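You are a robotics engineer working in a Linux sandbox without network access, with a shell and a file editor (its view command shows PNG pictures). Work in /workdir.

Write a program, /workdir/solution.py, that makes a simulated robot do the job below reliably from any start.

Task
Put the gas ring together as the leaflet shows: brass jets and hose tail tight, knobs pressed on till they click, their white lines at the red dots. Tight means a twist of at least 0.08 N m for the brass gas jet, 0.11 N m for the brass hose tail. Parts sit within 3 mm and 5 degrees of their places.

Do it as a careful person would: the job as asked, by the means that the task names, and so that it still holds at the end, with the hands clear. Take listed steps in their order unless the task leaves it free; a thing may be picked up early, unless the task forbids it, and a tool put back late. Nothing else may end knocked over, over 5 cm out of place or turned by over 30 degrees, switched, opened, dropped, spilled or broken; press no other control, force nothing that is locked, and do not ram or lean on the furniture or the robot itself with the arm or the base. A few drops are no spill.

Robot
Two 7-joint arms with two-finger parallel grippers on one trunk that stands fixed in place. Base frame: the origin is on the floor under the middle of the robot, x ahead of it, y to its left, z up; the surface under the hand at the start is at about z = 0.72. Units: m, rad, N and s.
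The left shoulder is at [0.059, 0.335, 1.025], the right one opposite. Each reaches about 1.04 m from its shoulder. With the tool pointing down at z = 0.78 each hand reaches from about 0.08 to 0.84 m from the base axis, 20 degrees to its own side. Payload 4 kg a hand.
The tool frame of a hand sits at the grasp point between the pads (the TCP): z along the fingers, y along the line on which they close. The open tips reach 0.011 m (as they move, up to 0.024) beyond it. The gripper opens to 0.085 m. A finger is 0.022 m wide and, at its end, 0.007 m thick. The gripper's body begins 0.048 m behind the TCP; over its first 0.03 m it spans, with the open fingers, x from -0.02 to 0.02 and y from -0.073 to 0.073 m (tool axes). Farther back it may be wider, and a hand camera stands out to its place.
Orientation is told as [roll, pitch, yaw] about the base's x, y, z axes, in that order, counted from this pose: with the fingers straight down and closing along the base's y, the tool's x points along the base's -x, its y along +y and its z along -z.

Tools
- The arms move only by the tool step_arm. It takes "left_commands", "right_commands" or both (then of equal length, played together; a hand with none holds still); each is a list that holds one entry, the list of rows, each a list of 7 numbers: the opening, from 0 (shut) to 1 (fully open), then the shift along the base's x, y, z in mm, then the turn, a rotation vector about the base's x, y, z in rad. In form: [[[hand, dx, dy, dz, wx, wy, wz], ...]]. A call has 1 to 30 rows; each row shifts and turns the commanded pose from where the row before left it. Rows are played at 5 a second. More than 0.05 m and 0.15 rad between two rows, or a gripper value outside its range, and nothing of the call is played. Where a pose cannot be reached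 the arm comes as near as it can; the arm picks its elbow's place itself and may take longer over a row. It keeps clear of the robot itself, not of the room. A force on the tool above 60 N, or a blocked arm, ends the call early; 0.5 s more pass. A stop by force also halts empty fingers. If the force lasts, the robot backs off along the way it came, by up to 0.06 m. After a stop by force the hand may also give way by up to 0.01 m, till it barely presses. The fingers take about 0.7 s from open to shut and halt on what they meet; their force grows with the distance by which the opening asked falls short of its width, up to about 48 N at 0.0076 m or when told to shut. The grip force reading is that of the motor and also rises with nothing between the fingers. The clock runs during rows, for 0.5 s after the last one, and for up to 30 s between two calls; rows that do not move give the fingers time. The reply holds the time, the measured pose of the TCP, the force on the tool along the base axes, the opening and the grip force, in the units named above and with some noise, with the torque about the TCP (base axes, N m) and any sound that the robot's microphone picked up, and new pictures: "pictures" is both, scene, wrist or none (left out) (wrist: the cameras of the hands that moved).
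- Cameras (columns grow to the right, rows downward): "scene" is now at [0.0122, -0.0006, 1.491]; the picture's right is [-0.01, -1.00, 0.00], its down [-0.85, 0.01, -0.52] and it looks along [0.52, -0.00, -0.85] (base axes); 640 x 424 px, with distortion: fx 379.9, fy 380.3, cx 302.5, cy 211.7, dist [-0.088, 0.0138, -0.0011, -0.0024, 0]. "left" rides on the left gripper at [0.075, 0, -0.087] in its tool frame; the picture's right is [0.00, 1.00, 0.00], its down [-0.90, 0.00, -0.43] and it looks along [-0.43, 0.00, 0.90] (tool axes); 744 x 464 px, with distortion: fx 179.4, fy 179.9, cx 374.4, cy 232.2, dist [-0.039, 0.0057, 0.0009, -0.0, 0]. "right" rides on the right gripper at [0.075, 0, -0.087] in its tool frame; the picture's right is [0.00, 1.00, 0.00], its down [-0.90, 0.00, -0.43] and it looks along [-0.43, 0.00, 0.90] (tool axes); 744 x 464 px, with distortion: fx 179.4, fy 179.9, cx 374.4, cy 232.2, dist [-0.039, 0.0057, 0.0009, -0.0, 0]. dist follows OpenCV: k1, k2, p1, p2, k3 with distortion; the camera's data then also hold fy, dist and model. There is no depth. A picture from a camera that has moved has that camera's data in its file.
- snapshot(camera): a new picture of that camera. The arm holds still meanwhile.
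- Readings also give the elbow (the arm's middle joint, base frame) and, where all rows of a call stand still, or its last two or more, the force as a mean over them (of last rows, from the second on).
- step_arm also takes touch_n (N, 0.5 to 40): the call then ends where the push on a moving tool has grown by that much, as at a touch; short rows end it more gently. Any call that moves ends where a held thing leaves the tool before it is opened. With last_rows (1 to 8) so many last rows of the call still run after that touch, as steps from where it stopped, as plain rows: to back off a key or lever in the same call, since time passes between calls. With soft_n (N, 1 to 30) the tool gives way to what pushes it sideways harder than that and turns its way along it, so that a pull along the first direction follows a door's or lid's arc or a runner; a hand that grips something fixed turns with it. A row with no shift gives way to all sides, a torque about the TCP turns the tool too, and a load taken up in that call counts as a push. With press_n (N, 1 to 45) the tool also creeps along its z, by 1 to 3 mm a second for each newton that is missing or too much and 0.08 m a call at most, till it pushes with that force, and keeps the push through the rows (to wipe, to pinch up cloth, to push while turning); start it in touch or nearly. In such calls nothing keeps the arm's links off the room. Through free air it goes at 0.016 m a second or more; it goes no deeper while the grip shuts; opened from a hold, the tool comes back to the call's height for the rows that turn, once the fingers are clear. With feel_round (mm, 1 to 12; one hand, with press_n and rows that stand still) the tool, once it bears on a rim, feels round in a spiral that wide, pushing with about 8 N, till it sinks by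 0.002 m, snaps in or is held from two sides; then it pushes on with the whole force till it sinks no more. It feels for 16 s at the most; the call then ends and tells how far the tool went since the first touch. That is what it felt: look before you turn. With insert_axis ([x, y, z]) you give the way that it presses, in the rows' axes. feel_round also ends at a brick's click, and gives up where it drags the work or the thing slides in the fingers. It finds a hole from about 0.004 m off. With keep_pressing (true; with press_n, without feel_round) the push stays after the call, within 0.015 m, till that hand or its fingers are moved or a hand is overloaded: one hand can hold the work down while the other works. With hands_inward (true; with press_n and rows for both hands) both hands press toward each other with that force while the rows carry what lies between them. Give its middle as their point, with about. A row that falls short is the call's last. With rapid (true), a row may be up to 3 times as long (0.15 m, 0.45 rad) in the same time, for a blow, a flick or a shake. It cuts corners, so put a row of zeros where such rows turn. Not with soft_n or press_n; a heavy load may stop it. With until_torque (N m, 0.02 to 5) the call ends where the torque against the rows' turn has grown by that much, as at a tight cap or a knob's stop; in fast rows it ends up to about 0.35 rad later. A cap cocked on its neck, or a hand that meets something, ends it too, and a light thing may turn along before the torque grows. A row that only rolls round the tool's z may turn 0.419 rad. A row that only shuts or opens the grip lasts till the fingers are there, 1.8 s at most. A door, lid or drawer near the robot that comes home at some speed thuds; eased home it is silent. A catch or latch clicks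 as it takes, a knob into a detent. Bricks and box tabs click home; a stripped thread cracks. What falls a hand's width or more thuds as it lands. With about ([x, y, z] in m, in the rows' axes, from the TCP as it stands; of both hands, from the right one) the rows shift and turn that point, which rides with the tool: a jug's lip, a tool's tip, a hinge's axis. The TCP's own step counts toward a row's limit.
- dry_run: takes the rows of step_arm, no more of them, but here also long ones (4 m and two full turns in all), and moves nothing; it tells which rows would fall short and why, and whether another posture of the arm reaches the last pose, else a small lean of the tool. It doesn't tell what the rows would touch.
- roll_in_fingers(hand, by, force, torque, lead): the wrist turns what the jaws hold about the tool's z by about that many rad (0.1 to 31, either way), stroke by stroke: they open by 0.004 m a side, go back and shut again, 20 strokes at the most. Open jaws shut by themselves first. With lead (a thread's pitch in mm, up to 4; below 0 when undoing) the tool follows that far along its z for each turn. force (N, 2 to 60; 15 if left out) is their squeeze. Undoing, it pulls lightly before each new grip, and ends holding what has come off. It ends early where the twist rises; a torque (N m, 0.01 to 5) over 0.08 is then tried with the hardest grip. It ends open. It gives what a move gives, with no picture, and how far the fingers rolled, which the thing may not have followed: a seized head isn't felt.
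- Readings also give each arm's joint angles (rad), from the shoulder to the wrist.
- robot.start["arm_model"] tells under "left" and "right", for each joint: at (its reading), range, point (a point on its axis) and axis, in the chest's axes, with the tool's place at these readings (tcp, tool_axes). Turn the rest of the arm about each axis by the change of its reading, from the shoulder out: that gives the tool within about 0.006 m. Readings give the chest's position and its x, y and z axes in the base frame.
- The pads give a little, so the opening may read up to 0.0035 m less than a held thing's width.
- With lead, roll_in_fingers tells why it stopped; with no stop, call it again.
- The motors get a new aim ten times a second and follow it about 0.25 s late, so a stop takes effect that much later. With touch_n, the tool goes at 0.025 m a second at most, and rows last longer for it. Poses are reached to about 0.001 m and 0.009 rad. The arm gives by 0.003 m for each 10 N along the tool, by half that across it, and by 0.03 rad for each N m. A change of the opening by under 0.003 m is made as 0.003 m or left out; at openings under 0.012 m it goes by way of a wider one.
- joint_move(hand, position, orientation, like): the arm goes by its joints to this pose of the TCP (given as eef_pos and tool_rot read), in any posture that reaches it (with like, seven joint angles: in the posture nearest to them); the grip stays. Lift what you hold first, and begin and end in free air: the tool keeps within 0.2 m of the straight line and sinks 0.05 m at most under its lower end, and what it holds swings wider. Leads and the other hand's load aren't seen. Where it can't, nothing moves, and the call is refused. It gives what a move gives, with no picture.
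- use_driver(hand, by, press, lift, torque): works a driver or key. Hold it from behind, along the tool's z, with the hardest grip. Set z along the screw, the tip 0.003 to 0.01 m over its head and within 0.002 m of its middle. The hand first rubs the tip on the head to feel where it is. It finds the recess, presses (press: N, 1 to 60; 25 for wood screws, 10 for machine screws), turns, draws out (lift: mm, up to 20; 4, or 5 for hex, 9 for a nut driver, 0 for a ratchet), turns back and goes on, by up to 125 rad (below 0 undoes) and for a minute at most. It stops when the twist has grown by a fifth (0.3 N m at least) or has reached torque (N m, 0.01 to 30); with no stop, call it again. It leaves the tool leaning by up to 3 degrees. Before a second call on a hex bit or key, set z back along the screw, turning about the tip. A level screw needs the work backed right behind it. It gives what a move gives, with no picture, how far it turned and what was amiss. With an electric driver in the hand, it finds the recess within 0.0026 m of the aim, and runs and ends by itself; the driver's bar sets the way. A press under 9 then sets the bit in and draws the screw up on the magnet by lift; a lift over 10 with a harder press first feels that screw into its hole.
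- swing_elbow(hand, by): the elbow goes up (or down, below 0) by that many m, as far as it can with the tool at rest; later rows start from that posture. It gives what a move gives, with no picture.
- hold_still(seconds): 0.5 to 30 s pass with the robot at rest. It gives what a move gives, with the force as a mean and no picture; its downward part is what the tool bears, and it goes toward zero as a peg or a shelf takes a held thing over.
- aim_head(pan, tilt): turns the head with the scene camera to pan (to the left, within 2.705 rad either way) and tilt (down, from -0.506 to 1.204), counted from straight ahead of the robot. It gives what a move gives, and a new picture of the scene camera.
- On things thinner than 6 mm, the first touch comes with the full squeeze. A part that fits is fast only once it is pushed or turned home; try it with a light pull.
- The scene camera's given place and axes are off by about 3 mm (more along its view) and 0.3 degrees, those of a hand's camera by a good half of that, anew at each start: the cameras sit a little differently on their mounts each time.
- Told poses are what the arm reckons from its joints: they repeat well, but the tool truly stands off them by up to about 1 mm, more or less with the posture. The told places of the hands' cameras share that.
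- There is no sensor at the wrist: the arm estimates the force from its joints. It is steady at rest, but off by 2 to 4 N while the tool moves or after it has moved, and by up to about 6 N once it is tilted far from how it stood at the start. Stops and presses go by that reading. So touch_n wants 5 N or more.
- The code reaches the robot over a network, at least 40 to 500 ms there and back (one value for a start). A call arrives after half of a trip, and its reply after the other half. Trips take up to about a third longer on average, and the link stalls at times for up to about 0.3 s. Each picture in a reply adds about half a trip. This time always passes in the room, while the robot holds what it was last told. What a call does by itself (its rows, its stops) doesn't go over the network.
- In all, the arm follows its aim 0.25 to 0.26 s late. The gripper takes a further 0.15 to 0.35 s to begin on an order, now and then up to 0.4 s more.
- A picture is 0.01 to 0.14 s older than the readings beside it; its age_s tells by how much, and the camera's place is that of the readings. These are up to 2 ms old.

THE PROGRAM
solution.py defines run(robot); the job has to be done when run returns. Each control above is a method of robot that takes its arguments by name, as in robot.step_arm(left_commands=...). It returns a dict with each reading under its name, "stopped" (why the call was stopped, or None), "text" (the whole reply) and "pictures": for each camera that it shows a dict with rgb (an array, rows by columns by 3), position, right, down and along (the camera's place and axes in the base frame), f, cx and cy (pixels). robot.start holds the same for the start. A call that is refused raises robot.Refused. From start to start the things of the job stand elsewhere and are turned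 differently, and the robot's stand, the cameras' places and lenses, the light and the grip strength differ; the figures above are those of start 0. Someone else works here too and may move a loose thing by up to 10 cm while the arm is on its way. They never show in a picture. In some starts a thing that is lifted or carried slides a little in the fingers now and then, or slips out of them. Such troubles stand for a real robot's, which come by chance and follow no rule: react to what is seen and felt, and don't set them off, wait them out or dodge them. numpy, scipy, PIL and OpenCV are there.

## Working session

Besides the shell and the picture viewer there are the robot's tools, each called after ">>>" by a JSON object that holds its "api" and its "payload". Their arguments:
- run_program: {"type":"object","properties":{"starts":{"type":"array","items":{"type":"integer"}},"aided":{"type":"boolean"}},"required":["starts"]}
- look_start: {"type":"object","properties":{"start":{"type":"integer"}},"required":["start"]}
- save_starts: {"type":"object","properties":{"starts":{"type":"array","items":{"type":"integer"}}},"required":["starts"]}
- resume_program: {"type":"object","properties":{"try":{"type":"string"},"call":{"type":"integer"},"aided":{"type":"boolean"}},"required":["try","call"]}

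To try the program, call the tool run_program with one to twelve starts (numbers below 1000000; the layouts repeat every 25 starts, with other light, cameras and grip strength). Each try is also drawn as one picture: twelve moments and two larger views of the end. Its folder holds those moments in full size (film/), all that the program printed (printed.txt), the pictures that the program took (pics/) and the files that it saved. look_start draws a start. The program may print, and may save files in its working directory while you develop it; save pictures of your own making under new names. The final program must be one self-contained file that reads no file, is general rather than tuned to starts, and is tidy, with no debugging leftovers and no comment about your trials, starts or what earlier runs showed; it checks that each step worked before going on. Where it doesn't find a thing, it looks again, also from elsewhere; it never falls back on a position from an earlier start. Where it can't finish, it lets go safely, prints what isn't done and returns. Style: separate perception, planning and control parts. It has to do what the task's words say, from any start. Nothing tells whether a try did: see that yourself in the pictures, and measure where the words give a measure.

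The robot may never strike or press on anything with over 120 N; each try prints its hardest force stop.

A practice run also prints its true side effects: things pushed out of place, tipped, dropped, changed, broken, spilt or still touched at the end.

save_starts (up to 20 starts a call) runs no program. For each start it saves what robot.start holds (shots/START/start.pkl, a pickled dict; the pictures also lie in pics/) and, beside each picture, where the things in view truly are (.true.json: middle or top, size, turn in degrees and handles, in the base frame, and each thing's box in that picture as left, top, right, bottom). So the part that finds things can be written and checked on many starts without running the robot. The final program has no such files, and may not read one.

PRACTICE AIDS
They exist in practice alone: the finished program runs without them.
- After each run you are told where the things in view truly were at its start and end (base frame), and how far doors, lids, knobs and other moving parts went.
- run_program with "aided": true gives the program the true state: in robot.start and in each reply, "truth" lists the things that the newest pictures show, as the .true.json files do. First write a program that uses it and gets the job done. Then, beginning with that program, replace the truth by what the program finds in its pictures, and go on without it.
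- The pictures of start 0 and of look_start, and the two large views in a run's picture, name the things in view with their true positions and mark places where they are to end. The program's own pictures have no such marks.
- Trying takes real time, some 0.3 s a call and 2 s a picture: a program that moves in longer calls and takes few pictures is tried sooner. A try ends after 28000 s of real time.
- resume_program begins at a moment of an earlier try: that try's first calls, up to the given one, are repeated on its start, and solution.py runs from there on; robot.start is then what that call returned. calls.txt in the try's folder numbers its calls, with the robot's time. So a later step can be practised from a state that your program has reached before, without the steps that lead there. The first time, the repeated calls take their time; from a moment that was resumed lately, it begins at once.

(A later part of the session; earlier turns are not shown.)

```bash
cd /workdir && grep -v '^\[[0-9]* [0-9]*\]     ' runs/014_start42/log.txt | cut -c1-190 | sed -n 20,220p
```

```text
[36 103] ===== hose tail
[38 135] dots True [[array([0.2, 0.7]), array([0.6, 0.3])], [array([0.1, 0.6])]]
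[38 135] inspect True [33, 34] hose tail [541.8  27.9 738.9] tilt 106 yaw 4 score 0.65 TRUE err [ 0.8  0.9 -0.1] tilt 106 yaw -28.0 z [0.723, 0.754]
[38 135] plan hose tail ('right', 2, 14, (array([638.3,  43.1, 785.9]), 106))
[39 139] confirm view 35 hose tail [541.9  27.9 738.8] tilt 106 yaw 5 score 0.67 TRUE err [ 0.9  0.9 -0.2] tilt 106 yaw -28.0 z [0.723, 0.754] moved [ 0.   0.  -0.1]
[45 154] deliver True off [ 0.4  0.3 -0.3] o 0.0221
[49 161] dots True [[array([0.4, 0.4]), array([0.5, 0. ])], [array([0.1, 0.6])]]
[49 161] inspect True [36, 37] hose tail [621.8  45.3 781.2] tilt 106 yaw -158 score 0.70 TRUE err [0.8 0.3 0.2] tilt 106 yaw -160.0 z [0.765, 0.797]
[49 161] plan hose tail ('right', 61, 45, (array([621. ,  43.1, 776.4]), 0))
[50 167] confirm view 38 hose tail [621.8  45.4 781. ] tilt 106 yaw -159 score 0.68 TRUE err [0.8 0.4 0. ] tilt 106 yaw -160.0 z [0.765, 0.797] moved [-0.   0.1 -0.2]
[56 183] deliver True off [-0.1  0.3 -2.9] o 0.0216
[60 190] dots True [[array([0.4, 0.5]), array([ 0.7, -0. ])], [array([-0. ,  0.4])]]
[60 190] inspect True [39, 40] hose tail [621.2  43.9 789.9] tilt 0 yaw -1 score 0.69 TRUE err [ 1.2 -0.1 -0.1] tilt 0 yaw 150.0 z [0.772, 0.808]
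[60 190] plan hose tail ('left', 19, 19, 'seat')
[62 197] confirm view 41 hose tail [620.8  43.7 789.9] tilt 0 yaw -2 score 0.67 TRUE err [ 0.8 -0.3 -0.1] tilt 0 yaw 150.0 z [0.772, 0.808] moved [-0.5 -0.2  0. ]
[68 209] deliver True off [-0.1 -0.7 -0.2] o 0.0221
[70 212] sits_on hose tail True [0. 0. 3.]
[72 216] dots True [[], [array([-0.6, -0.5])]]
[72 216] inspect True [42, 43] hose tail [773.4  43.1 797.9] tilt 0 yaw -28 score 0.63 TRUE err [ 0.4  0.1 -0.1] tilt 0 yaw 122.0 z [0.78, 0.816]
[72 216] sits_on hose tail True [-0.2 -1.   3. ]
[72 216] stroke ('left', 28, 90)
[134 348] probe 0.16 [-30  10  14  20  14  11   0   1   0]
[146 364] probe 0.60 [37 69 51 60 51 36 -1  0  0]
[146 364] screw True
[150 371] measure_stove (array([ 0.1, -0.2,  0. ]), np.float64(-0.32))
[150 371] ===== left gas jet
[152 376] dots True [[array([0.3, 0.7])], []]
[152 376] inspect True [46, 47] gas jet [488.8 104.8 728.5] tilt 91 yaw 9 score 0.59 TRUE err [-0.2 -0.2 -0.5] tilt 90 yaw 104.0 z [0.718, 0.741]
[152 376] plan gas jet ('right', 46, 45, (array([621. ,  43.1, 776.4]), 0))
[154 384] confirm view 48 gas jet [488.8 104.7 729.3] tilt 92 yaw 1 score 0.59 TRUE err [-0.2 -0.3  0.3] tilt 90 yaw 104.0 z [0.718, 0.741] moved [ 0.  -0.   0.8]
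[158 392] STOP stopped in row 4 (right hand): the held thing left the tool; the commanded pose is now the measured one
[158 392] EXC in travel Hindered('stopped in row 4 (right hand): the held thing left the tool; the commanded pose is now the measured one')
[158 392] deliver False off [-111.3   58.1   24.4] o 0.0
[158 392] deliver False off [12.1 -5.6 71.3] o 0.0
[162 399] measure_stove (array([-0.3, -0.1,  0. ]), np.float64(-0.41))
[165 408] dots True [[array([-0.6,  1. ]), array([0.1, 0.3])], []]
[167 413] dots True [[array([-0.4,  0.7]), array([-0.2,  0.7])], [array([-0.5,  0.9])]]
[167 413] inspect False [] gas jet [500.8  99.8 734.9] tilt 87 yaw -13 score 0.59 TRUE err [ 0.8 27.8  5.9] tilt 180 yaw -63.0 z [0.72, 0.738]
[167 413] SEARCH gas jet [500.8  99.8 734.9]
[171 422] find_parts 1 of 1
[171 422]    gas jet [501.1  70.  730.9] tilt 81 yaw 1 score 0.57 TRUE err [ 1.1 -2.   1.9] tilt 180 ya
[171 422] plan gas jet ('right', 17, 0, (array([630. ,  43.1, 781.4]), 90))
[173 430] confirm view 59 gas jet [501.2  69.8 732.1] tilt 77 yaw -0 score 0.54 TRUE err [ 1.2 -2.2  3.1] tilt 180 yaw -63.0 z [0.72, 0.738] moved [ 0.  -0.3  1.2]
[181 446] deliver True off [0.5 0.3 2.1] o 0.0181
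[185 453] dots True [[array([0.4, 0.3]), array([0.4, 0.5])], [array([0.1, 0.6])]]
[185 453] inspect True [60, 61] gas jet [627.5  44.8 780.9] tilt 180 yaw -177 score 0.74 TRUE err [ 0.5  0.8 -0.1] tilt 180 yaw -157.0 z [0.772, 0.79]
[185 453] plan gas jet ('left', 58, 32, (array([627.9,  48.9, 781.4]), 90))
[187 462] confirm view 62 gas jet [625.3  44.3 780.9] tilt 180 yaw 178 score 0.56 TRUE err [-1.7  0.3 -0.1] tilt 180 yaw -157.0 z [0.772, 0.79] moved [-2.2 -0.4  0. ]
[195 478] deliver True off [0.1 0.2 1.5] o 0.0181
[199 485] dots True [[array([0.2, 0.3]), array([-0.1,  0.5])], [array([0.1, 0.5]), array([0. , 0.2])]]
[199 485] inspect True [63, 64] gas jet [623.2  42.  781.1] tilt 90 yaw -111 score 0.66 TRUE err [ 0.2 -0.   0.1] tilt 90 yaw -49.0 z [0.77, 0.793]
[199 485] plan gas jet ('right', 52, 38, 'seat')
[201 494] confirm view 65 gas jet [623.4  41.7 781.2] tilt 89 yaw -110 score 0.68 TRUE err [ 0.4 -0.3  0.2] tilt 90 yaw -49.0 z [0.77, 0.793] moved [ 0.2 -0.3  0. ]
[209 514] deliver True off [-0.2 -0.2  1. ] o 0.0185
[211 516] sits_on left gas jet True [0. 0. 3.]
[215 529] dots True [[array([-0.1, -0.4]), array([-0.1, -0.6])], [array([-0.2, -0. ])]]
[215 529] inspect True [66, 67] gas jet [716.8 140.3 797.9] tilt 0 yaw 33 score 0.60 TRUE err [-0.2  0.3 -0.1] tilt 0 yaw 166.0 z [0.789, 0.807]
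[215 529] sits_on left gas jet True [-0.3 -0.4  3. ]
[215 529] stroke ('left', 0, 180)
[253 638] probe 0.37 [13 26 30 35 45 25  0 -1  0]
[253 638] screw True
[257 644] measure_stove (array([0.1, 0.4, 0. ]), np.float64(-0.0))
[257 644] ===== right gas jet
[257 644] plan gas jet ('right', 10, 10, 'seat')
[259 652] confirm view 70 gas jet [543.6 -16.2 738.9] tilt 0 yaw -1 score 0.60 TRUE err [ 0.6  0.8 -0.1] tilt 0 yaw -90.0 z [0.73, 0.748] moved [-0.3  0.7  0. ]
[262 658] EXC in take Hindered("the fingers didn't close on the part")
[262 658] EXC in carry Hindered("the fingers didn't close on the part")
[267 669] dots True [[], [array([0.5, 0.6]), array([-0.1,  0.7])]]
[269 674] dots True [[], [array([0.1, 0.8])]]
[269 674] inspect False [] gas jet [543.6 -16.2 738.9] tilt 0 yaw -1 score 0.73 TRUE err [-10.4 -94.2  -0.1] tilt 0 yaw -83.0 z [0.73, 0.748]
[269 674] SEARCH gas jet [543.6 -16.2 738.9]
[273 683] find_parts 1 of 1
[273 683]    gas jet [554.7  78.3 738.9] tilt 0 yaw -1 score 0.72 TRUE err [ 0.7  0.3 -0.1] tilt 0 yaw 
[273 683] plan gas jet ('right', 10, 10, 'seat')
[274 687] confirm view 79 gas jet [555.   78.2 738.9] tilt 0 yaw -2 score 0.63 TRUE err [ 1.   0.2 -0.1] tilt 0 yaw -83.0 z [0.73, 0.748] moved [ 0.3 -0.2  0. ]
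[282 703] deliver True off [-0.4  0.5  0.1] o 0.0189
[284 705] sits_on right gas jet True [0. 0. 3.]
[286 710] dots True [[array([-0.1,  0.8])], [array([-0.4,  0.6])]]
[286 710] inspect True [80, 81] gas jet [717.7 -53.  797.9] tilt 0 yaw 19 score 0.63 TRUE err [ 0.7  1.  -0.1] tilt 0 yaw -66.0 z [0.789, 0.807]
[286 710] sits_on right gas jet True [-0.4  0.2  3. ]
[286 710] stroke ('right', 10, 90)
[348 846] probe 0.28 [14 13 17 27 26 29  0  0  0]
[348 846] screw True
[352 853] measure_stove (array([0.9, 0.3, 0. ]), np.float64(-0.18))
[352 853] STOVE now [694.4  43.9 771.9] 0.11671567009521967
[352 853] ===== left knob
[352 853] plan knob ('left', 0, 0, 'seat')
[354 861] confirm view 84 knob [525.6 197.  739.9] tilt 0 yaw 20 score 0.49 TRUE err [-0.4  0.  -0.1] tilt 0 yaw -162.0 z [0.73, 0.75] spinerr 2 moved [ 0.6 -0.1  0. ]
[360 874] deliver True off [-0.6 -0.2  0.3] o 0.0323
[362 877] sits_on left knob True [0. 0. 0.]
[364 881] dots True [[array([-0.1, -0.4])], [array([ 0.4, -0.7]), array([-0.5, -0.7])]]
[364 881] inspect True [85, 86] knob [618.8  92.  785.9] tilt 0 yaw 89 score 0.54 TRUE err [-0.2 -0.  -0.1] tilt 0 yaw -91.0 z [0.776, 0.796] spinerr -0
[364 881] sits_on left knob True [-0.3  0.5  0. ]
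[370 892] HEARD snap
[370 892] press True
[374 898] measure_stove (array([-0.5, -0.3,  0. ]), np.float64(0.02))
[374 898] ===== right knob
[377 907] dots True [[], []]
[377 907] inspect True [89, 90] knob [ 502.8 -109.8  736.2] tilt 27 yaw -20 score 0.60 TRUE err [0.8 0.2 0.2] tilt 28 yaw 161.0 z [0.718, 0.755] spinerr -1
[377 907] plan knob ('right', 15, 19, 'seat')
[378 911] confirm view 91 knob [ 502.8 -109.6  736.2] tilt 28 yaw -20 score 0.60 TRUE err [0.8 0.4 0.2] tilt 28 yaw 161.0 z [0.718, 0.755] spinerr -1 moved [-0.   0.1 -0.1]
[386 929] deliver True off [0.1 0.3 0.7] o 0.0328
[388 932] sits_on right knob True [0. 0. 0.]
[390 936] dots True [[], [array([-0.3, -0.1])]]
[390 936] inspect True [92, 93] knob [619.3  -4.2 785.9] tilt 0 yaw 91 score 0.50 TRUE err [ 0.3  0.8 -0.1] tilt 0 yaw -87.0 z [0.776, 0.796] spinerr -2
[390 936] sits_on right knob True [0.6 0.2 0. ]
[394 944] HEARD snap
[394 944] press True
[398 950] measure_stove (array([-0.3, -0.1,  0. ]), np.float64(-0.08))
[398 950] ===== left drip ring
[398 950] plan drip ring ('left', 38, 38, 'seat')
[400 959] confirm view 96 drip ring [576.1 433.1 737.4] tilt 0 yaw -3 score 0.50 TRUE err [1.1 1.1 0.4] tilt 0 yaw 121.0 z [0.73, 0.745] moved [1.2 0.7 0. ]
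[407 979] deliver True off [ 0.5 -0.2 -0.5] o 0.0057
[409 982] sits_on left drip ring True [0. 0. 0.]
[411 987] dots True [[], []]
[411 987] inspect True [97, 98] drip ring [718.3 140.6 779.4] tilt 0 yaw -150 score 0.53 TRUE err [0.3 0.6 0.4] tilt 0 yaw -26.0 z [0.772, 0.787]
[411 987] sits_on left drip ring True [ 0.1 -0.4  0. ]
[411 987] ===== right drip ring
[414 996] dots True [[], []]
[414 996] inspect True [99, 100] drip ring [ 525.2 -391.   735.8] tilt 13 yaw 0 score 0.62 TRUE err [ 1.2  1.  -0.2] tilt 13 yaw 73.0 z [0.715, 0.757]
[414 996] plan drip ring ('right', 25, 38, 'seat')
[415 1000] confirm view 101 drip ring [ 525.3 -391.   736. ] tilt 13 yaw -0 score 0.58 TRUE err [1.3 1.  0. ] tilt 13 yaw 73.0 z [0.715, 0.757] moved [ 0.  -0.1  0.2]
[423 1020] deliver True off [ 0.8 -0.4  0.3] o 0.0048
[425 1022] sits_on right drip ring True [0. 0. 0.]
[427 1027] dots True [[], []]
[427 1027] inspect True [102, 103] drip ring [719.5 -53.  779.4] tilt 0 yaw -150 score 0.57 TRUE err [0.5 1.  0.4] tilt 0 yaw -78.0 z [0.772, 0.787]
[427 1027] sits_on right drip ring True [0.9 0.1 0. ]
[427 1027] ===== left burner throat
[427 1027] plan burner throat ('left', 19, 19, 'seat')
[429 1035] confirm view 104 burner throat [837.3 200.  738.9] tilt 0 yaw -1 score 0.53 TRUE err [ 0.3 -0.  -0.1] tilt 0 yaw 96.0 z [0.72, 0.758] moved [-0.4 -0.8  0. ]
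[435 1050] deliver True off [ 0.3 -0.  -0.1] o 0.0451
[437 1052] sits_on left burner throat True [0. 0. 0.]
[439 1057] dots True [[], [array([-0.2, -1.1])]]
[439 1057] inspect True [105, 106] burner throat [718.1 140.5 794.9] tilt 0 yaw -30 score 0.48 TRUE err [ 0.1 -0.5 -0.1] tilt 0 yaw 68.0 z [0.776, 0.814]
[439 1057] sits_on left burner throat True [-0.1 -0.4  0. ]
[439 1057] ===== right burner throat
[442 1066] dots True [[], []]
[442 1066] inspect True [107, 108] burner throat [ 841.3 -179.2  739.9] tilt 81 yaw -6 score 0.62 TRUE err [ 0.3  0.8 -0.1] tilt 80 yaw -133.0 z [0.709, 0.771]
[442 1066] plan burner throat ('right', 25, 26, (array([ 609.7, -206.9,  747.1]), 80))
[443 1072] confirm view 109 burner throat [ 841.3 -179.4  739.9] tilt 81 yaw -6 score 0.61 TRUE err [ 0.3  0.6 -0.1] tilt 80 yaw -133.0 z [0.709, 0.771] moved [-0.  -0.1 -0. ]
[451 1091] deliver True off [ 0.3  0.2 -0.7] o 0.0447
[455 1099] dots True [[], []]
[455 1099] inspect True [110, 111] burner throat [ 591.7 -207.2  751. ] tilt 81 yaw 3 score 0.60 TRUE err [1.7 0.8 0. ] tilt 80 yaw 49.0 z [0.721, 0.781]
[455 1099] plan burner throat ('right', 45, 38, 'seat')
[456 1106] confirm view 112 burner throat [ 591.5 -207.   750.7] tilt 80 yaw 3 score 0.58 TRUE err [ 1.5  1.  -0.3] tilt 80 yaw 49.0 z [0.721, 0.781] moved [-0.1  0.2 -0.3]
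[460 1114] STOP stopped in row 7 (right hand): the held thing left the tool; the commanded pose is now the measured one
[460 1114] EXC in travel Hindered('stopped in row 7 (right hand): the held thing left the tool; the commanded pose is now the measured one')
[460 1114] deliver False off [ -94.  -141.8   75.9] o 0.0349
[460 1114] deliver False off [ 14.3  12.1 104.2] o 0.0349
[464 1121] measure_stove (array([-0.3, -0.4,  0. ]), np.float64(-0.26))
[466 1126] dots True [[], []]
[468 1131] dots True [[], []]
[468 1131] inspect False [] burner throat [ 606.5 -189.6  750.9] tilt 82 yaw -30 score 0.60 TRUE err [27.5 67.4 -0.1] tilt 80 yaw -84.0 z [0.717, 0.785]
[468 1131] SEARCH burner throat [ 606.5 -189.6  750.9]
[472 1141] find_parts 1 of 1
[472 1141]    burner throat [ 580.2 -256.3  750.8] tilt 80 yaw -4 score 0.63 TRUE err [ 1.2  0.7 -0.2] t
[472 1141] plan burner throat ('right', 48, 38, 'seat')
[474 1154] confirm view 123 burner throat [ 580.1 -256.2  750.8] tilt 80 yaw -4 score 0.62 TRUE err [ 1.1  0.8 -0.2] tilt 80 yaw -84.0 z [0.717, 0.785] moved [-0.1  0.1 -0. ]
[483 1178] deliver True off [ 0.5 -0.1  0. ] o 0.046
[485 1180] sits_on right burner throat True [0. 0. 0.]
[487 1185] dots True [[], []]
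[487 1185] inspect True [124, 125] burner throat [719.2 -52.7 794.9] tilt 0 yaw -105 score 0.53 TRUE err [ 0.2  1.3 -0.1] tilt 0 yaw 132.0 z [0.776, 0.814]
[487 1185] sits_on right burner throat True [0.6 0.3 0. ]
[487 1185] ===== left large flame crown
[487 1185] plan large flame crown ('right', 28, 28, 'seat')
[488 1188] confirm view 126 large flame crown [ 676.6 -196.1  735.9] tilt 0 yaw 1 score 0.53 TRUE err [ 0.6  0.9 -0.1] tilt 0 yaw -90.0 z [0.73, 0.742] moved [1.  0.4 0. ]
[492 1196] HEARD thud
[492 1196] STOP stopped in row 6 (right hand): the held thing left the tool; the commanded pose is now the measured one
[492 1196] EXC in travel Hindered('stopped in row 6 (right hand): the held thing left the tool; the commanded pose is now the measured one')
[492 1196] deliver False off [ -29.1 -231.4   26.1] o 0.0027
[492 1196] deliver False off [ 12.6 105.7 105.1] o 0.0027
[496 1203] measure_stove (array([-0.1,  0.1,  0. ]), np.float64(-0.06))
[498 1208] dots True [[], []]
[500 1212] dots True [[], []]
[500 1212] inspect False [] large flame crown [689.2 -90.4 815.4] tilt 1 yaw -8 score 0.65 TRUE err [ 8.2 76.6 79.4] tilt 0 yaw -92.0 z [0.73, 0.742]
[500 1212] SEARCH large flame crown [689.2 -90.4 815.4]
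[504 1220] find_parts 1 of 1
[504 1220]    large flame crown [ 681.4 -166.1  735.4] tilt 3 yaw -0 score 0.55 TRUE err [ 0.4  0.9 -0.6
[504 1220] plan large flame crown ('right', 25, 28, 'seat')
[505 1223] confirm view 137 large flame crown [ 681.3 -165.9  735.3] tilt 2 yaw -0 score 0.53 TRUE err [ 0.3  1.1 -0.7] tilt 0 yaw -92.0 z [0.73, 0.742] moved [-0.1  0.2 -0.1]
[511 1237] deliver True off [ 0.7 -0.1  0.3] o 0.058
[513 1240] sits_on left large flame crown True [0. 0. 0.]
[516 1248] dots True [[array([ 0.1, -0.3])], [array([ 0.5, -0.4])]]
[516 1248] inspect True [138, 139] large flame crown [719.  140.3 814.9] tilt 0 yaw -30 score 0.55 TRUE err [ 0.   0.3 -0.1] tilt 0 yaw -121.0 z [0.809, 0.821]
[516 1248] sits_on left large flame crown True [ 0.8 -0.6  0. ]
[516 1248] ===== right small flame crown
[516 1248] plan small flame crown ('left', 19, 19, 'seat')
[517 1251] confirm view 140 small flame crown [676.1 283.1 735.9] tilt 0 yaw 3 score 0.46 TRUE err [ 0.1  0.1 -0.1] tilt 0 yaw -90.0 z [0.73, 0.742] moved [1.3 0.1 0. ]
[523 1265] deliver True off [-0.  -0.5  0.2] o 0.0468
[525 1268] sits_on right small flame crown True [0. 0. 0.]
[527 1272] dots True [[], []]
[527 1272] inspect True [141, 142] small flame crown [717.9 -53.  814.9] tilt 0 yaw 32 score 0.58 TRUE err [-0.1 -0.  -0.1] tilt 0 yaw -63.0 z [0.809, 0.821]
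[527 1272] sits_on right small flame crown True [-0.7  0.   0. ]
[527 1272] ===== left large burner cap
[527 1272] plan large burner cap ('left', 0, 0, 'seat')
[528 1276] confirm view 143 large burner cap [559.2 296.9 737.4] tilt 0 yaw 0 score 0.59 TRUE err [ 0.2 -0.1  0.4] tilt 0 yaw -33.0 z [0.73, 0.745] moved [ 0.3 -0.3  0. ]
[532 1285] HEARD thud
[532 1285] STOP stopped in row 7 (left hand): the held thing left the tool; the commanded pose is now the measured one
[532 1285] EXC in travel Hindered('stopped in row 7 (left hand): the held thing left the tool; the commanded pose is now the measured one')
[532 1285] deliver False off [-89.9  88.2  26.3] o 0.008
[532 1285] deliver False off [ 69.2 -67.8 111.3] o 0.008
```

```bash
cd /workdir && grep -n 'feel_round' runs/01[34]*/log.txt | cut -c1-700 | head; cat dev/P.py
```

```text
runs/013_start2/log.txt:857:[773 1979]     step_arm {'right_commands': 2, 'press_n': 8, 'feel_round': 3, 'insert_axis': [0, 0, -1]} [713.9 -56.9 817.2] [-0.007, 0.19, -2.625] F [1.4, 0.5, 0.0] T [0.01, 0.15, 0.0] o 0.0189 41.4 q [0.178, 1.096, -0.557, 0.922, 0.538, 1.051, -0.129] !stopped in row 2 (right hand): it sank and bears again, or is held from two sides; the commanded pose is now the measured one ['the right tool went since the first touch: [-0.0001, -0.0013, -0.0033]', 'stopped in row 2 (right hand): it sank and bears again, or is held from two sides; the commanded pose is now the measured one']
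runs/013_start21/log.txt:447:[353 910]     step_arm {'left_commands': 2, 'press_n': 8, 'feel_round': 3, 'insert_axis': [0, 0, -1]} [615.   93.2 800.4] [-0.014, -0.01, 2.857] F [0.2, -5.7, -12.5] T [0.27, 0.16, -0.06] o 0.0324 45.7 q [0.494, 0.937, 0.18, 1.19, -0.154, 1.04, -0.023] !stopped in row 2 (left hand): it sank and bears again, or is held from two sides; the commanded pose is now the measured one ['the left tool went since the first touch: [-0.0001, 0.0, -0.0035]', 'stopped in row 2 (left hand): it sank and bears again, or is held from two sides; the commanded pose is now the measured one']
runs/013_start4/log.txt:333:[255 683]     step_arm {'right_commands': 2, 'press_n': 8, 'feel_round': 3, 'insert_axis': [0, 0, -1]} [614.3 -11.1 805.1] [0.0, 0.196, -2.622] F [1.0, -0.1, 2.7] T [0.09, -0.08, 0.08] o 0.0328 36.9 q [0.325, 0.923, -0.386, 1.306, 0.438, 0.796, -0.3] !stopped in row 2 (right hand): it sank and bears again, or is held from two sides; the commanded pose is now the measured one ['the right tool went since the first touch: [-0.0011, -0.0006, 0.0001]', 'stopped in row 2 (right hand): it sank and bears again, or is held from two sides; the commanded pose is now the measured one']
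runs/014_start46/log.txt:250:[180 474]     step_arm {'left_commands': 2, 'press_n': 8, 'feel_round': 3, 'insert_axis': [0, 0, -1]} [539.2 107.8 818.1] [0.03, -0.007, 2.752] F [1.9, -0.7, -8.0] T [0.2, 0.21, 0.35] o 0.0187 45.9 q [0.286, 0.775, -0.218, 1.506, 0.159, 0.883, -0.157] !stopped in row 2 (left hand): it sank and bears again, or is held from two sides; the commanded pose is now the measured one ['the left tool went since the first touch: [-0.0007, 0.0023, -0.0068]', 'stopped in row 2 (left hand): it sank and bears again, or is held from two sides; the commanded pose is now the measured one']
runs/014_start46/log.txt:281:[202 530]     step_arm {'left_commands': 2, 'press_n': 8, 'feel_round': 3, 'insert_axis': [0, 0, -1]} [539.2 113.5 818.8] [0.021, -0.011, 2.771] F [-3.7, -4.6, -3.7] T [-0.09, 0.05, 0.02] o 0.0185 45.3 q [0.295, 0.77, -0.195, 1.511, 0.147, 0.885, -0.161]  ['the left tool went since the first touch: [0.0009, 0.0031, -0.0009]']
runs/014_start46/log.txt:314:[225 574]     step_arm {'left_commands': 2, 'press_n': 8, 'feel_round': 3, 'insert_axis': [0, 0, -1]} [538.6 111.2 819.8] [0.026, 0.016, 2.768] F [1.7, -0.6, -9.3] T [0.04, 0.12, 0.08] o 0.0185 46.0 q [0.291, 0.754, -0.199, 1.541, 0.148, 0.845, -0.161] !stopped in row 2 (left hand): it sank and bears again, or is held from two sides; the commanded pose is now the measured one ['the left tool went since the first touch: [-0.0006, 0.0023, -0.0056]', 'stopped in row 2 (left hand): it sank and bears again, or is held from two sides; the commanded pose is now the measured one']
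runs/014_start46/log.txt:347:[249 633]     step_arm {'left_commands': 2, 'press_n': 8, 'feel_round': 3, 'insert_axis': [0, 0, -1]} [539.3 114.  818. ] [0.014, 0.005, 2.772] F [-1.5, -3.4, -7.6] T [0.07, 0.01, 0.01] o 0.0187 46.1 q [0.309, 0.759, -0.176, 1.531, 0.143, 0.859, -0.159]  ['the left tool went since the first touch: [0.0021, 0.0026, -0.0009]']
runs/014_start46/log.txt:379:[271 676]     step_arm {'left_commands': 2, 'press_n': 8, 'feel_round': 3, 'insert_axis': [0, 0, -1]} [531.5 118.8 819.2] [0.028, 0.005, 2.796] F [1.9, 1.5, -10.5] T [-0.16, 0.15, 0.14] o 0.0185 45.7 q [0.304, 0.738, -0.162, 1.569, 0.108, 0.834, -0.15] !stopped in row 2 (left hand): it sank and bears again, or is held from two sides; the commanded pose is now the measured one ['the left tool went since the first touch: [-0.0007, 0.0021, -0.0057]', 'stopped in row 2 (left hand): it sank and bears again, or is held from two sides; the commanded pose is now the measured one']
runs/014_start46/log.txt:407:[290 728]     step_arm {'left_commands': 2, 'press_n': 8, 'feel_round': 3, 'insert_axis': [0, 0, -1]} [537.2 118.8 819.7] [0.006, -0.016, 2.766] F [-2.5, 6.6, -6.5] T [-0.03, 0.27, -0.03] o 0.0187 45.9 q [0.332, 0.759, -0.134, 1.52, 0.112, 0.887, -0.127]  ['the left tool went since the first touch: [0.0014, 0.0, 0.0004]']
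runs/014_start46/log.txt:441:[315 788]     step_arm {'left_commands': 2, 'press_n': 8, 'feel_round': 3, 'insert_axis': [0, 0, -1]} [535.4 116.3 820.6] [0.0, 0.003, 2.815] F [-2.1, 0.9, -5.7] T [0.24, 0.07, -0.07] o 0.0187 46.6 q [0.358, 0.742, -0.103, 1.546, 0.094, 0.853, -0.169]  ['the left tool went since the first touch: [-0.0006, 0.0002, -0.0004]']
# dev helpers on top of the sources
import sys,pickle,time,glob,os; sys.path.insert(0,'/workdir/dev')
for f in sorted(glob.glob('/workdir/dev/src/*.py')): exec(compile(open(f).read(),f,'exec'))
import util
INVENTORY={x.shape:sum(y.shape is x.shape for y in SEATS) for x in SEATS}
np.set_printoptions(precision=2,suppress=True,linewidth=200)
def mkview(e,mount=np.zeros(6),bias=np.zeros(3)):
    h=e['hand']; r=e['read']
    if h=='scene': v=View(e['pic'])
    else: v=View(e['pic'],Pose(np.array(r[h+'_eef_pos'])-bias,Rotation.from_euler('xyz',r[h+'_tool_rot']).as_matrix()@TOOL_DOWN),r[h+'_opening'],mount)
    v.tag=e['tag']; v.side=h; v.rgb=e['pic']['rgb']; return v
def shape_of(t): return ([s for s in INVENTORY if s.name in t['name']] or [None])[0]
def load(path,verbose=False):
    L=pickle.load(open(path,'rb')); T={}
    for e in L:
        for t in e['truth'] or []:
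            if 'size' in t: T[(t['name'],tuple(t['centre']))]=t
    V=[mkview(e) for e in L]; st=find_stove([v for v in V if v.tag=='survey0'],.772); cal={}
    for h in SIDES: cal[h]=calibrate([v for v in V if v.side==h and v.tag=='cal'],st)
    if verbose: print('stove',st.p*1000,[(h,c[0]*1000,c[1].p*1000,round(np.degrees(c[1].yaw),2)) for h,c in cal.items()])
    st=cal['left'][1]
    V=[mkview(e,cal[e['hand']][0],cal[e['hand']][1].p-st.p) if e['hand'] in cal else mkview(e) for e in L]
    board=Body(BOARD,st@upright([-.038,0,-STOVE_HEIGHT])); ter=Terrain(st.p[2]-STOVE_HEIGHT-BOARD_HEIGHT,[board]+stove_bodies(st))
    return V,[t for t in T.values() if shape_of(t)],st,ter,T
def cam(s):
    c=util.Cam.__new__(util.Cam); c.p=s.pose.p; c.R=s.pose.R.T; c.K=np.array([[s.focal[0],0,s.centre[0]],[0,s.focal[1],s.centre[1]],[0,0,1]]); c.D=s.lens; c.rgb=getattr(s,'rgb',None)
    if c.rgb is None: c.rgb=np.clip(s.colour-10,0,255).astype(np.uint8)
    return c
def overlay(b,v,ter=None,px=200,pad=.008,txt=None):
    im,pr=util.view(cam(v),b.middle,b.shape.size+pad,px,gam=.8); P,n,outer=outline(b.shape,b.pose,v,ter)
    util.draw(im,pr(P[outer]),(0,255,0)); util.draw(im,pr(P[~outer]),(255,0,255))
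    if txt: cv2.putText(im,txt,(2,12),0,.42,(255,255,255))
    return im
```

```bash
cd /workdir && for r in 014_start27 014_start26 014_start44 014_start41 013_start21; do grep -h -B1 -A1 "press_n': [234][05]" runs/$r/log.txt | grep -v '^--' | sed -E "s/q \[[^]]*\]//; s/ +/ /g" | cut -c1-260; echo; done
```

```text
[264 677] step_arm {'left_commands': 2, 'touch_n': 5} [618.6 90.9 820.1] [0.0, 0.0, 2.1] F [-0.2, -0.5, 0.9] T [0.08, -0.06, -0.03] o 0.0 40.7 !stopped in row 2 (left hand): the force on the tool changed by as much as was asked; the commanded pose now lies on 
[265 680] step_arm {'left_commands': 8, 'press_n': 25} [618.9 90.3 819.5] [-0.004, 0.0, 2.1] F [-8.5, 3.6, 24.8] T [0.24, 0.24, -0.04] o 0.0 41.0 
[266 682] HEARD snap
[266 682] step_arm {'left_commands': 8, 'press_n': 35} [618.5 90.5 818.8] [-0.005, 0.0, 2.1] F [-12.5, 5.2, 35.2] T [0.42, 0.37, 0.0] o 0.0 41.0 ['heard: snap']
[266 682] press True
[288 731] HEARD snap
[288 731] step_arm {'right_commands': 8, 'press_n': 25} [618.7 -6.6 818.7] [0.004, 0.009, -2.616] F [-7.8, -4.0, 24.7] T [-0.62, 0.33, 0.01] o 0.0 41.2 ['heard: snap']
[288 731] press True

[295 645] HEARD snap
[295 645] step_arm {'left_commands': 8, 'press_n': 25} [617.2 91.4 819. ] [-0.002, 0.004, 1.832] F [-8.8, 4.5, 24.7] T [0.14, 0.23, 0.31] o 0.0 32.1 ['heard: snap']
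[295 645] press True
[319 689] HEARD snap
[319 689] step_arm {'right_commands': 8, 'press_n': 25} [617.4 -4.1 819.1] [0.004, 0.0, -2.356] F [-8.8, -5.9, 25.1] T [0.04, 0.09, 0.16] o 0.0 31.9 ['heard: snap']
[319 689] press True

[297 688] step_arm {'left_commands': 2, 'touch_n': 5} [618.2 91.9 820. ] [0.0, -0.006, 2.878] F [-0.5, -0.3, 0.1] T [0.14, 0.09, 0.07] o 0.0 30.8 !stopped in row 2 (left hand): the force on the tool changed by as much as was asked; the commanded pose now lies 
[298 690] step_arm {'left_commands': 8, 'press_n': 25} [619. 91.6 819.6] [0.0, 0.0, 2.878] F [-7.7, 3.5, 24.7] T [0.23, 0.41, 0.05] o 0.0 31.0 
[299 692] HEARD snap
[299 692] step_arm {'left_commands': 8, 'press_n': 35} [618.5 91.8 818.5] [0.0, 0.0, 2.878] F [-12.7, 5.6, 34.2] T [0.22, 0.47, -0.03] o 0.0 30.5 ['heard: snap']
[299 692] press True
[320 733] step_arm {'right_commands': 5, 'touch_n': 5} [619.1 -4.2 820.2] [0.002, 0.002, 3.14] F [-1.9, 2.1, 4.6] T [-0.47, -0.2, -0.04] o 0.0 30.8 
[321 735] step_arm {'right_commands': 8, 'press_n': 25} [619.5 -4.1 820. ] [0.0, 0.005, 3.138] F [-6.6, -1.3, 24.5] T [-0.68, 0.02, -0.07] o 0.0 31.4 
[322 738] HEARD snap
[322 738] step_arm {'right_commands': 8, 'press_n': 35} [619.2 -4.5 818.5] [0.0, 0.005, 3.138] F [-9.6, -3.6, 35.8] T [-0.75, 0.22, 0.02] o 0.0 30.8 ['heard: snap']
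[322 738] press True

[279 604] step_arm {'left_commands': 2, 'touch_n': 5} [619.2 91.3 820.1] [-0.002, 0.002, 2.615] F [-0.8, 1.8, 3.7] T [-0.13, -0.07, 0.14] o 0.0 33.8 
[280 607] step_arm {'left_commands': 8, 'press_n': 25} [619.7 91.1 819.9] [-0.004, 0.005, 2.615] F [-7.6, 4.7, 25.5] T [-0.03, 0.18, 0.14] o 0.0 33.6 
[281 609] HEARD snap
[281 609] step_arm {'left_commands': 8, 'press_n': 35} [619.3 91.4 818.9] [-0.005, 0.004, 2.615] F [-11.0, 7.6, 34.3] T [0.02, 0.25, 0.1] o 0.0 33.9 ['heard: snap']
[281 609] press True

[337 870] KEYS {'heard': 'snap'}
[337 870] step_arm {'left_commands': 8, 'press_n': 25} [617.7 90.5 819.3] [0.0, -0.002, -3.138] F [-8.8, 3.5, 25.8] T [0.43, 0.32, 0.03] o 0.0 35.6 ['heard: snap']
[337 870] press True
[363 931] step_arm {'left_commands': 4, 'touch_n': 5} [613.2 94.1 819.3] [-0.002, 0.0, 2.883] F [0.6, 0.4, 2.0] T [0.36, 0.32, 0.03] o 0.0 36.7 
[364 933] step_arm {'left_commands': 8, 'press_n': 25} [613.3 93.9 819.2] [-0.002, 0.002, 2.883] F [-7.4, 3.5, 24.8] T [0.46, 0.58, 0.02] o 0.0 36.2 
[365 935] step_arm {'left_commands': 8, 'press_n': 35} [613.4 93.9 819.2] [-0.002, 0.002, 2.881] F [-10.7, 4.9, 34.0] T [0.51, 0.69, 0.01] o 0.0 36.0 
[366 938] step_arm {'left_commands': 8, 'press_n': 45} [613.4 93.9 819.2] [-0.002, 0.004, 2.881] F [-14.5, 6.7, 44.5] T [0.55, 0.82, -0.01] o 0.0 35.7 
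[367 940] step_arm {'left_commands': 8, 'press_n': 45} [613.5 93.8 819.2] [-0.002, 0.005, 2.881] F [-12.9, 6.7, 44.0] T [0.54, 0.83, -0.02] o 0.0 36.3 
[367 940] press False
[379 964] step_arm {'left_commands': 2, 'touch_n': 5} [613.9 94.1 819.5] [0.0, -0.001, 2.881] F [1.0, 0.0, -0.1] T [-0.03, 0.02, 0.13] o 0.0 37.2 !stopped in row 2 (left hand): the force on the tool changed by as much as was asked; the commanded pose now lies 
[380 966] step_arm {'left_commands': 8, 'press_n': 25} [614. 94.1 819.3] [0.0, 0.0, 2.881] F [-7.7, 3.9, 23.9] T [0.09, 0.26, 0.13] o 0.0 35.7 
[381 968] step_arm {'left_commands': 8, 'press_n': 35} [614.1 94. 819.3] [0.0, 0.002, 2.881] F [-11.7, 5.7, 34.6] T [0.14, 0.4, 0.12] o 0.0 35.7 
[382 971] step_arm {'left_commands': 8, 'press_n': 45} [614.1 94. 819.2] [0.002, 0.005, 2.881] F [-15.8, 7.6, 45.5] T [0.18, 0.59, 0.12] o 0.0 35.6 
[383 973] step_arm {'left_commands': 8, 'press_n': 45} [614.2 94. 819.2] [0.002, 0.003, 2.881] F [-15.6, 7.4, 45.2] T [0.19, 0.57, 0.12] o 0.0 35.6 
[383 973] press False
[395 996] step_arm {'left_commands': 2, 'touch_n': 5} [614.5 93.7 819.3] [0.0, 0.0, 2.88] F [-1.0, 0.6, 4.0] T [0.12, 0.31, 0.0] o 0.0 35.4 
[396 998] step_arm {'left_commands': 8, 'press_n': 25} [614.5 93.6 819.2] [0.0, 0.001, 2.88] F [-8.7, 4.2, 25.4] T [0.21, 0.57, 0.0] o 0.0 35.9 
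[397 1001] step_arm {'left_commands': 8, 'press_n': 35} [614.6 93.6 819.2] [0.0, 0.003, 2.88] F [-12.1, 5.8, 34.4] T [0.25, 0.65, 0.0] o 0.0 36.1 
[398 1003] step_arm {'left_commands': 8, 'press_n': 45} [614.7 93.6 819.1] [0.0, 0.003, 2.88] F [-16.1, 7.4, 45.0] T [0.32, 0.77, 0.0] o 0.0 35.8 
[399 1006] step_arm {'left_commands': 8, 'press_n': 45} [614.8 93.5 819.1] [0.0, 0.003, 2.88] F [-15.7, 7.3, 44.9] T [0.32, 0.79, 0.0] o 0.0 36.3 
[399 1006] press False
[409 1026] step_arm {'left_commands': 4, 'touch_n': 5} [614.1 93.5 819.3] [0.0, 0.002, 2.88] F [-1.4, 0.2, 3.7] T [0.31, 0.09, -0.05] o 0.0 36.0 
[410 1028] step_arm {'left_commands': 8, 'press_n': 25} [614.1 93.5 819.2] [0.0, 0.004, 2.88] F [-9.2, 3.9, 25.3] T [0.4, 0.34, -0.06] o 0.0 36.3 
[411 1030] step_arm {'left_commands': 8, 'press_n': 35} [614.2 93.5 819.2] [0.0, 0.004, 2.88] F [-13.1, 5.7, 35.9] T [0.45, 0.46, -0.06] o 0.0 35.6 
[412 1033] step_arm {'left_commands': 8, 'press_n': 45} [614.3 93.4 819.1] [0.0, 0.004, 2.88] F [-16.4, 7.1, 44.9] T [0.52, 0.58, -0.06] o 0.0 35.8 
[413 1035] step_arm {'left_commands': 8, 'press_n': 45} [614.4 93.4 819.1] [0.0, 0.005, 2.88] F [-16.1, 7.2, 44.9] T [0.49, 0.58, -0.06] o 0.0 36.1 
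[413 1035] press False
[425 1058] step_arm {'left_commands': 2, 'touch_n': 5} [614.2 92.8 819.1] [0.0, -0.002, 2.88] F [1.8, -1.2, -0.4] T [0.43, 0.36, -0.03] o 0.0 35.9 !stopped in row 2 (left hand): the force on the tool changed by as much as was asked; the commanded pose now lies
[426 1060] step_arm {'left_commands': 8, 'press_n': 25} [614.3 92.8 819. ] [0.0, 0.002, 2.88] F [-7.4, 3.1, 25.3] T [0.55, 0.66, -0.03] o 0.0 35.2 
[427 1063] step_arm {'left_commands': 8, 'press_n': 35} [614.4 92.7 819. ] [0.002, 0.002, 2.88] F [-11.3, 4.8, 36.0] T [0.62, 0.78, -0.04] o 0.0 35.8 
[428 1065] step_arm {'left_commands': 8, 'press_n': 45} [614.4 92.7 818.9] [0.002, 0.002, 2.88] F [-14.5, 6.3, 44.9] T [0.66, 0.87, -0.04] o 0.0 35.7 
[429 1067] step_arm {'left_commands': 8, 'press_n': 45} [614.5 92.7 818.9] [0.002, 0.002, 2.88] F [-14.6, 6.4, 44.9] T [0.65, 0.88, -0.06] o 0.0 35.7 
[429 1067] press False
[439 1088] step_arm {'left_commands': 5, 'touch_n': 5} [614.8 93. 819.5] [0.005, 0.005, 2.88] F [0.2, -0.6, 2.6] T [0.07, -0.03, -0.12] o 0.0 36.2 
[440 1091] step_arm {'left_commands': 8, 'press_n': 25} [614.9 93. 819.4] [0.005, 0.007, 2.881] F [-7.8, 3.1, 25.7] T [0.2, 0.28, -0.11] o 0.0 36.2 
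[441 1093] step_arm {'left_commands': 8, 'press_n': 35} [614.9 92.9 819.4] [0.007, 0.007, 2.882] F [-11.2, 4.5, 34.7] T [0.26, 0.4, -0.07] o 0.0 35.7 
[442 1096] step_arm {'left_commands': 8, 'press_n': 45} [614.9 92.8 819.3] [0.007, 0.007, 2.882] F [-15.0, 6.3, 45.1] T [0.3, 0.53, -0.07] o 0.0 35.9 
[443 1098] step_arm {'left_commands': 8, 'press_n': 45} [615. 92.7 819.3] [0.007, 0.007, 2.882] F [-15.0, 6.3, 45.2] T [0.3, 0.52, -0.06] o 0.0 36.1 
[443 1098] press False
[454 1119] step_arm {'left_commands': 2, 'touch_n': 5} [615.8 93.5 819.2] [-0.004, 0.0, 2.887] F [0.8, 0.6, 4.5] T [0.29, 0.15, -0.09] o 0.0 36.0 
[455 1121] step_arm {'left_commands': 8, 'press_n': 25} [615.8 93.5 819.1] [-0.005, 0.002, 2.887] F [-6.2, 4.0, 24.3] T [0.38, 0.38, -0.1] o 0.0 36.1 
[456 1123] step_arm {'left_commands': 8, 'press_n': 35} [615.8 93.5 819.1] [-0.004, 0.003, 2.887] F [-9.5, 4.5, 34.5] T [0.43, 0.53, -0.08] o 0.0 35.6 
[457 1126] step_arm {'left_commands': 8, 'press_n': 45} [615.9 93.4 819. ] [-0.004, 0.003, 2.887] F [-13.4, 6.3, 45.0] T [0.48, 0.64, -0.09] o 0.0 35.8 
[458 1128] step_arm {'left_commands': 8, 'press_n': 45} [616. 93.4 819. ] [-0.004, 0.003, 2.887] F [-13.1, 6.2, 45.0] T [0.48, 0.64, -0.1] o 0.0 36.2 
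[458 1128] press False
[468 1148] step_arm {'left_commands': 5, 'touch_n': 5} [615.4 93.1 819.2] [-0.002, 0.0, 2.88] F [0.5, -0.7, 3.2] T [0.3, 0.34, -0.04] o 0.0 35.5 
[469 1151] step_arm {'left_commands': 8, 'press_n': 25} [615.4 93.1 819.1] [-0.002, 0.002, 2.88] F [-7.1, 2.9, 24.5] T [0.39, 0.6, -0.05] o 0.0 36.1 
[470 1153] step_arm {'left_commands': 8, 'press_n': 35} [615.5 93. 819.1] [-0.002, 0.004, 2.878] F [-11.0, 4.7, 35.1] T [0.44, 0.71, -0.06] o 0.0 36.4 
[471 1156] step_arm {'left_commands': 8, 'press_n': 45} [615.6 93. 819. ] [-0.002, 0.004, 2.878] F [-15.1, 6.4, 45.5] T [0.51, 0.83, -0.08] o 0.0 35.9 
[472 1158] step_arm {'left_commands': 8, 'press_n': 45} [615.7 92.9 819. ] [-0.002, 0.004, 2.878] F [-15.0, 6.3, 45.6] T [0.51, 0.83, -0.08] o 0.0 35.9 
[472 1158] press False
[483 1178] step_arm {'left_commands': 2, 'touch_n': 5} [616. 92.7 819.4] [-0.004, 0.003, 2.883] F [1.4, -1.6, 4.0] T [0.18, 0.1, -0.06] o 0.0 36.2 
[484 1181] step_arm {'left_commands': 8, 'press_n': 25} [616.1 92.7 819.3] [-0.004, 0.003, 2.883] F [-5.9, 1.7, 25.0] T [0.3, 0.38, -0.06] o 0.0 36.1 
[485 1183] step_arm {'left_commands': 8, 'press_n': 35} [616.1 92.7 819.3] [-0.004, 0.003, 2.883] F [-9.8, 3.6, 35.5] T [0.33, 0.52, -0.07] o 0.0 36.1 
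[486 1186] step_arm {'left_commands': 8, 'press_n': 45} [616.2 92.6 819.2] [-0.004, 0.005, 2.882] F [-13.1, 5.1, 44.7] T [0.37, 0.62, -0.09] o 0.0 35.9 
[487 1188] step_arm {'left_commands': 8, 'press_n': 45} [616.3 92.6 819.2] [-0.004, 0.005, 2.882] F [-13.1, 5.1, 44.7] T [0.38, 0.62, -0.1] o 0.0 35.9 
[487 1188] press False
[497 1208] step_arm {'left_commands': 4, 'touch_n': 5} [615.3 92.5 819.2] [-0.004, 0.002, 2.878] F [0.6, -1.0, 2.6] T [0.27, 0.29, 0.09] o 0.0 35.9 
[498 1210] step_arm {'left_commands': 8, 'press_n': 25} [615.3 92.5 819.1] [-0.004, 0.002, 2.876] F [-7.5, 2.8, 25.7] T [0.38, 0.58, 0.06] o 0.0 35.9 
[499 1213] step_arm {'left_commands': 8, 'press_n': 35} [615.4 92.4 819.1] [-0.004, 0.004, 2.876] F [-11.0, 4.3, 34.7] T [0.43, 0.67, 0.05] o 0.0 35.9 
[500 1215] step_arm {'left_commands': 8, 'press_n': 45} [615.5 92.4 819. ] [-0.002, 0.004, 2.876] F [-14.8, 6.1, 45.1] T [0.48, 0.81, 0.04] o 0.0 36.3 
[501 1218] step_arm {'left_commands': 8, 'press_n': 45} [615.6 92.4 819. ] [-0.002, 0.004, 2.876] F [-14.6, 5.9, 45.0] T [0.49, 0.8, 0.04] o 0.0 35.6 
[501 1218] press False
[511 1240] step_arm {'left_commands': 5, 'touch_n': 5} [616. 92.8 819.2] [-0.005, -0.003, 2.88] F [-0.3, -0.6, 3.5] T [0.19, 0.28, -0.05] o 0.0 35.7 
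[512 1242] step_arm {'left_commands': 8, 'press_n': 25} [616.1 92.8 819.1] [-0.005, 0.0, 2.88] F [-8.1, 2.8, 25.0] T [0.29, 0.49, -0.04] o 0.0 35.7 
[513 1244] step_arm {'left_commands': 8, 'press_n': 35} [616.2 92.8 819.1] [-0.005, 0.0, 2.88] F [-11.4, 4.5, 34.0] T [0.32, 0.6, -0.04] o 0.0 35.6 
[514 1247] step_arm {'left_commands': 8, 'press_n': 45} [616.3 92.7 819. ] [-0.005, 0.0, 2.878] F [-15.4, 6.2, 44.5] T [0.39, 0.71, -0.06] o 0.0 35.8 
[515 1249] step_arm {'left_commands': 8, 'press_n': 45} [616.4 92.7 819. ] [-0.005, 0.0, 2.878] F [-15.4, 6.2, 44.6] T [0.39, 0.72, -0.06] o 0.0 36.1 
[515 1249] press False
```

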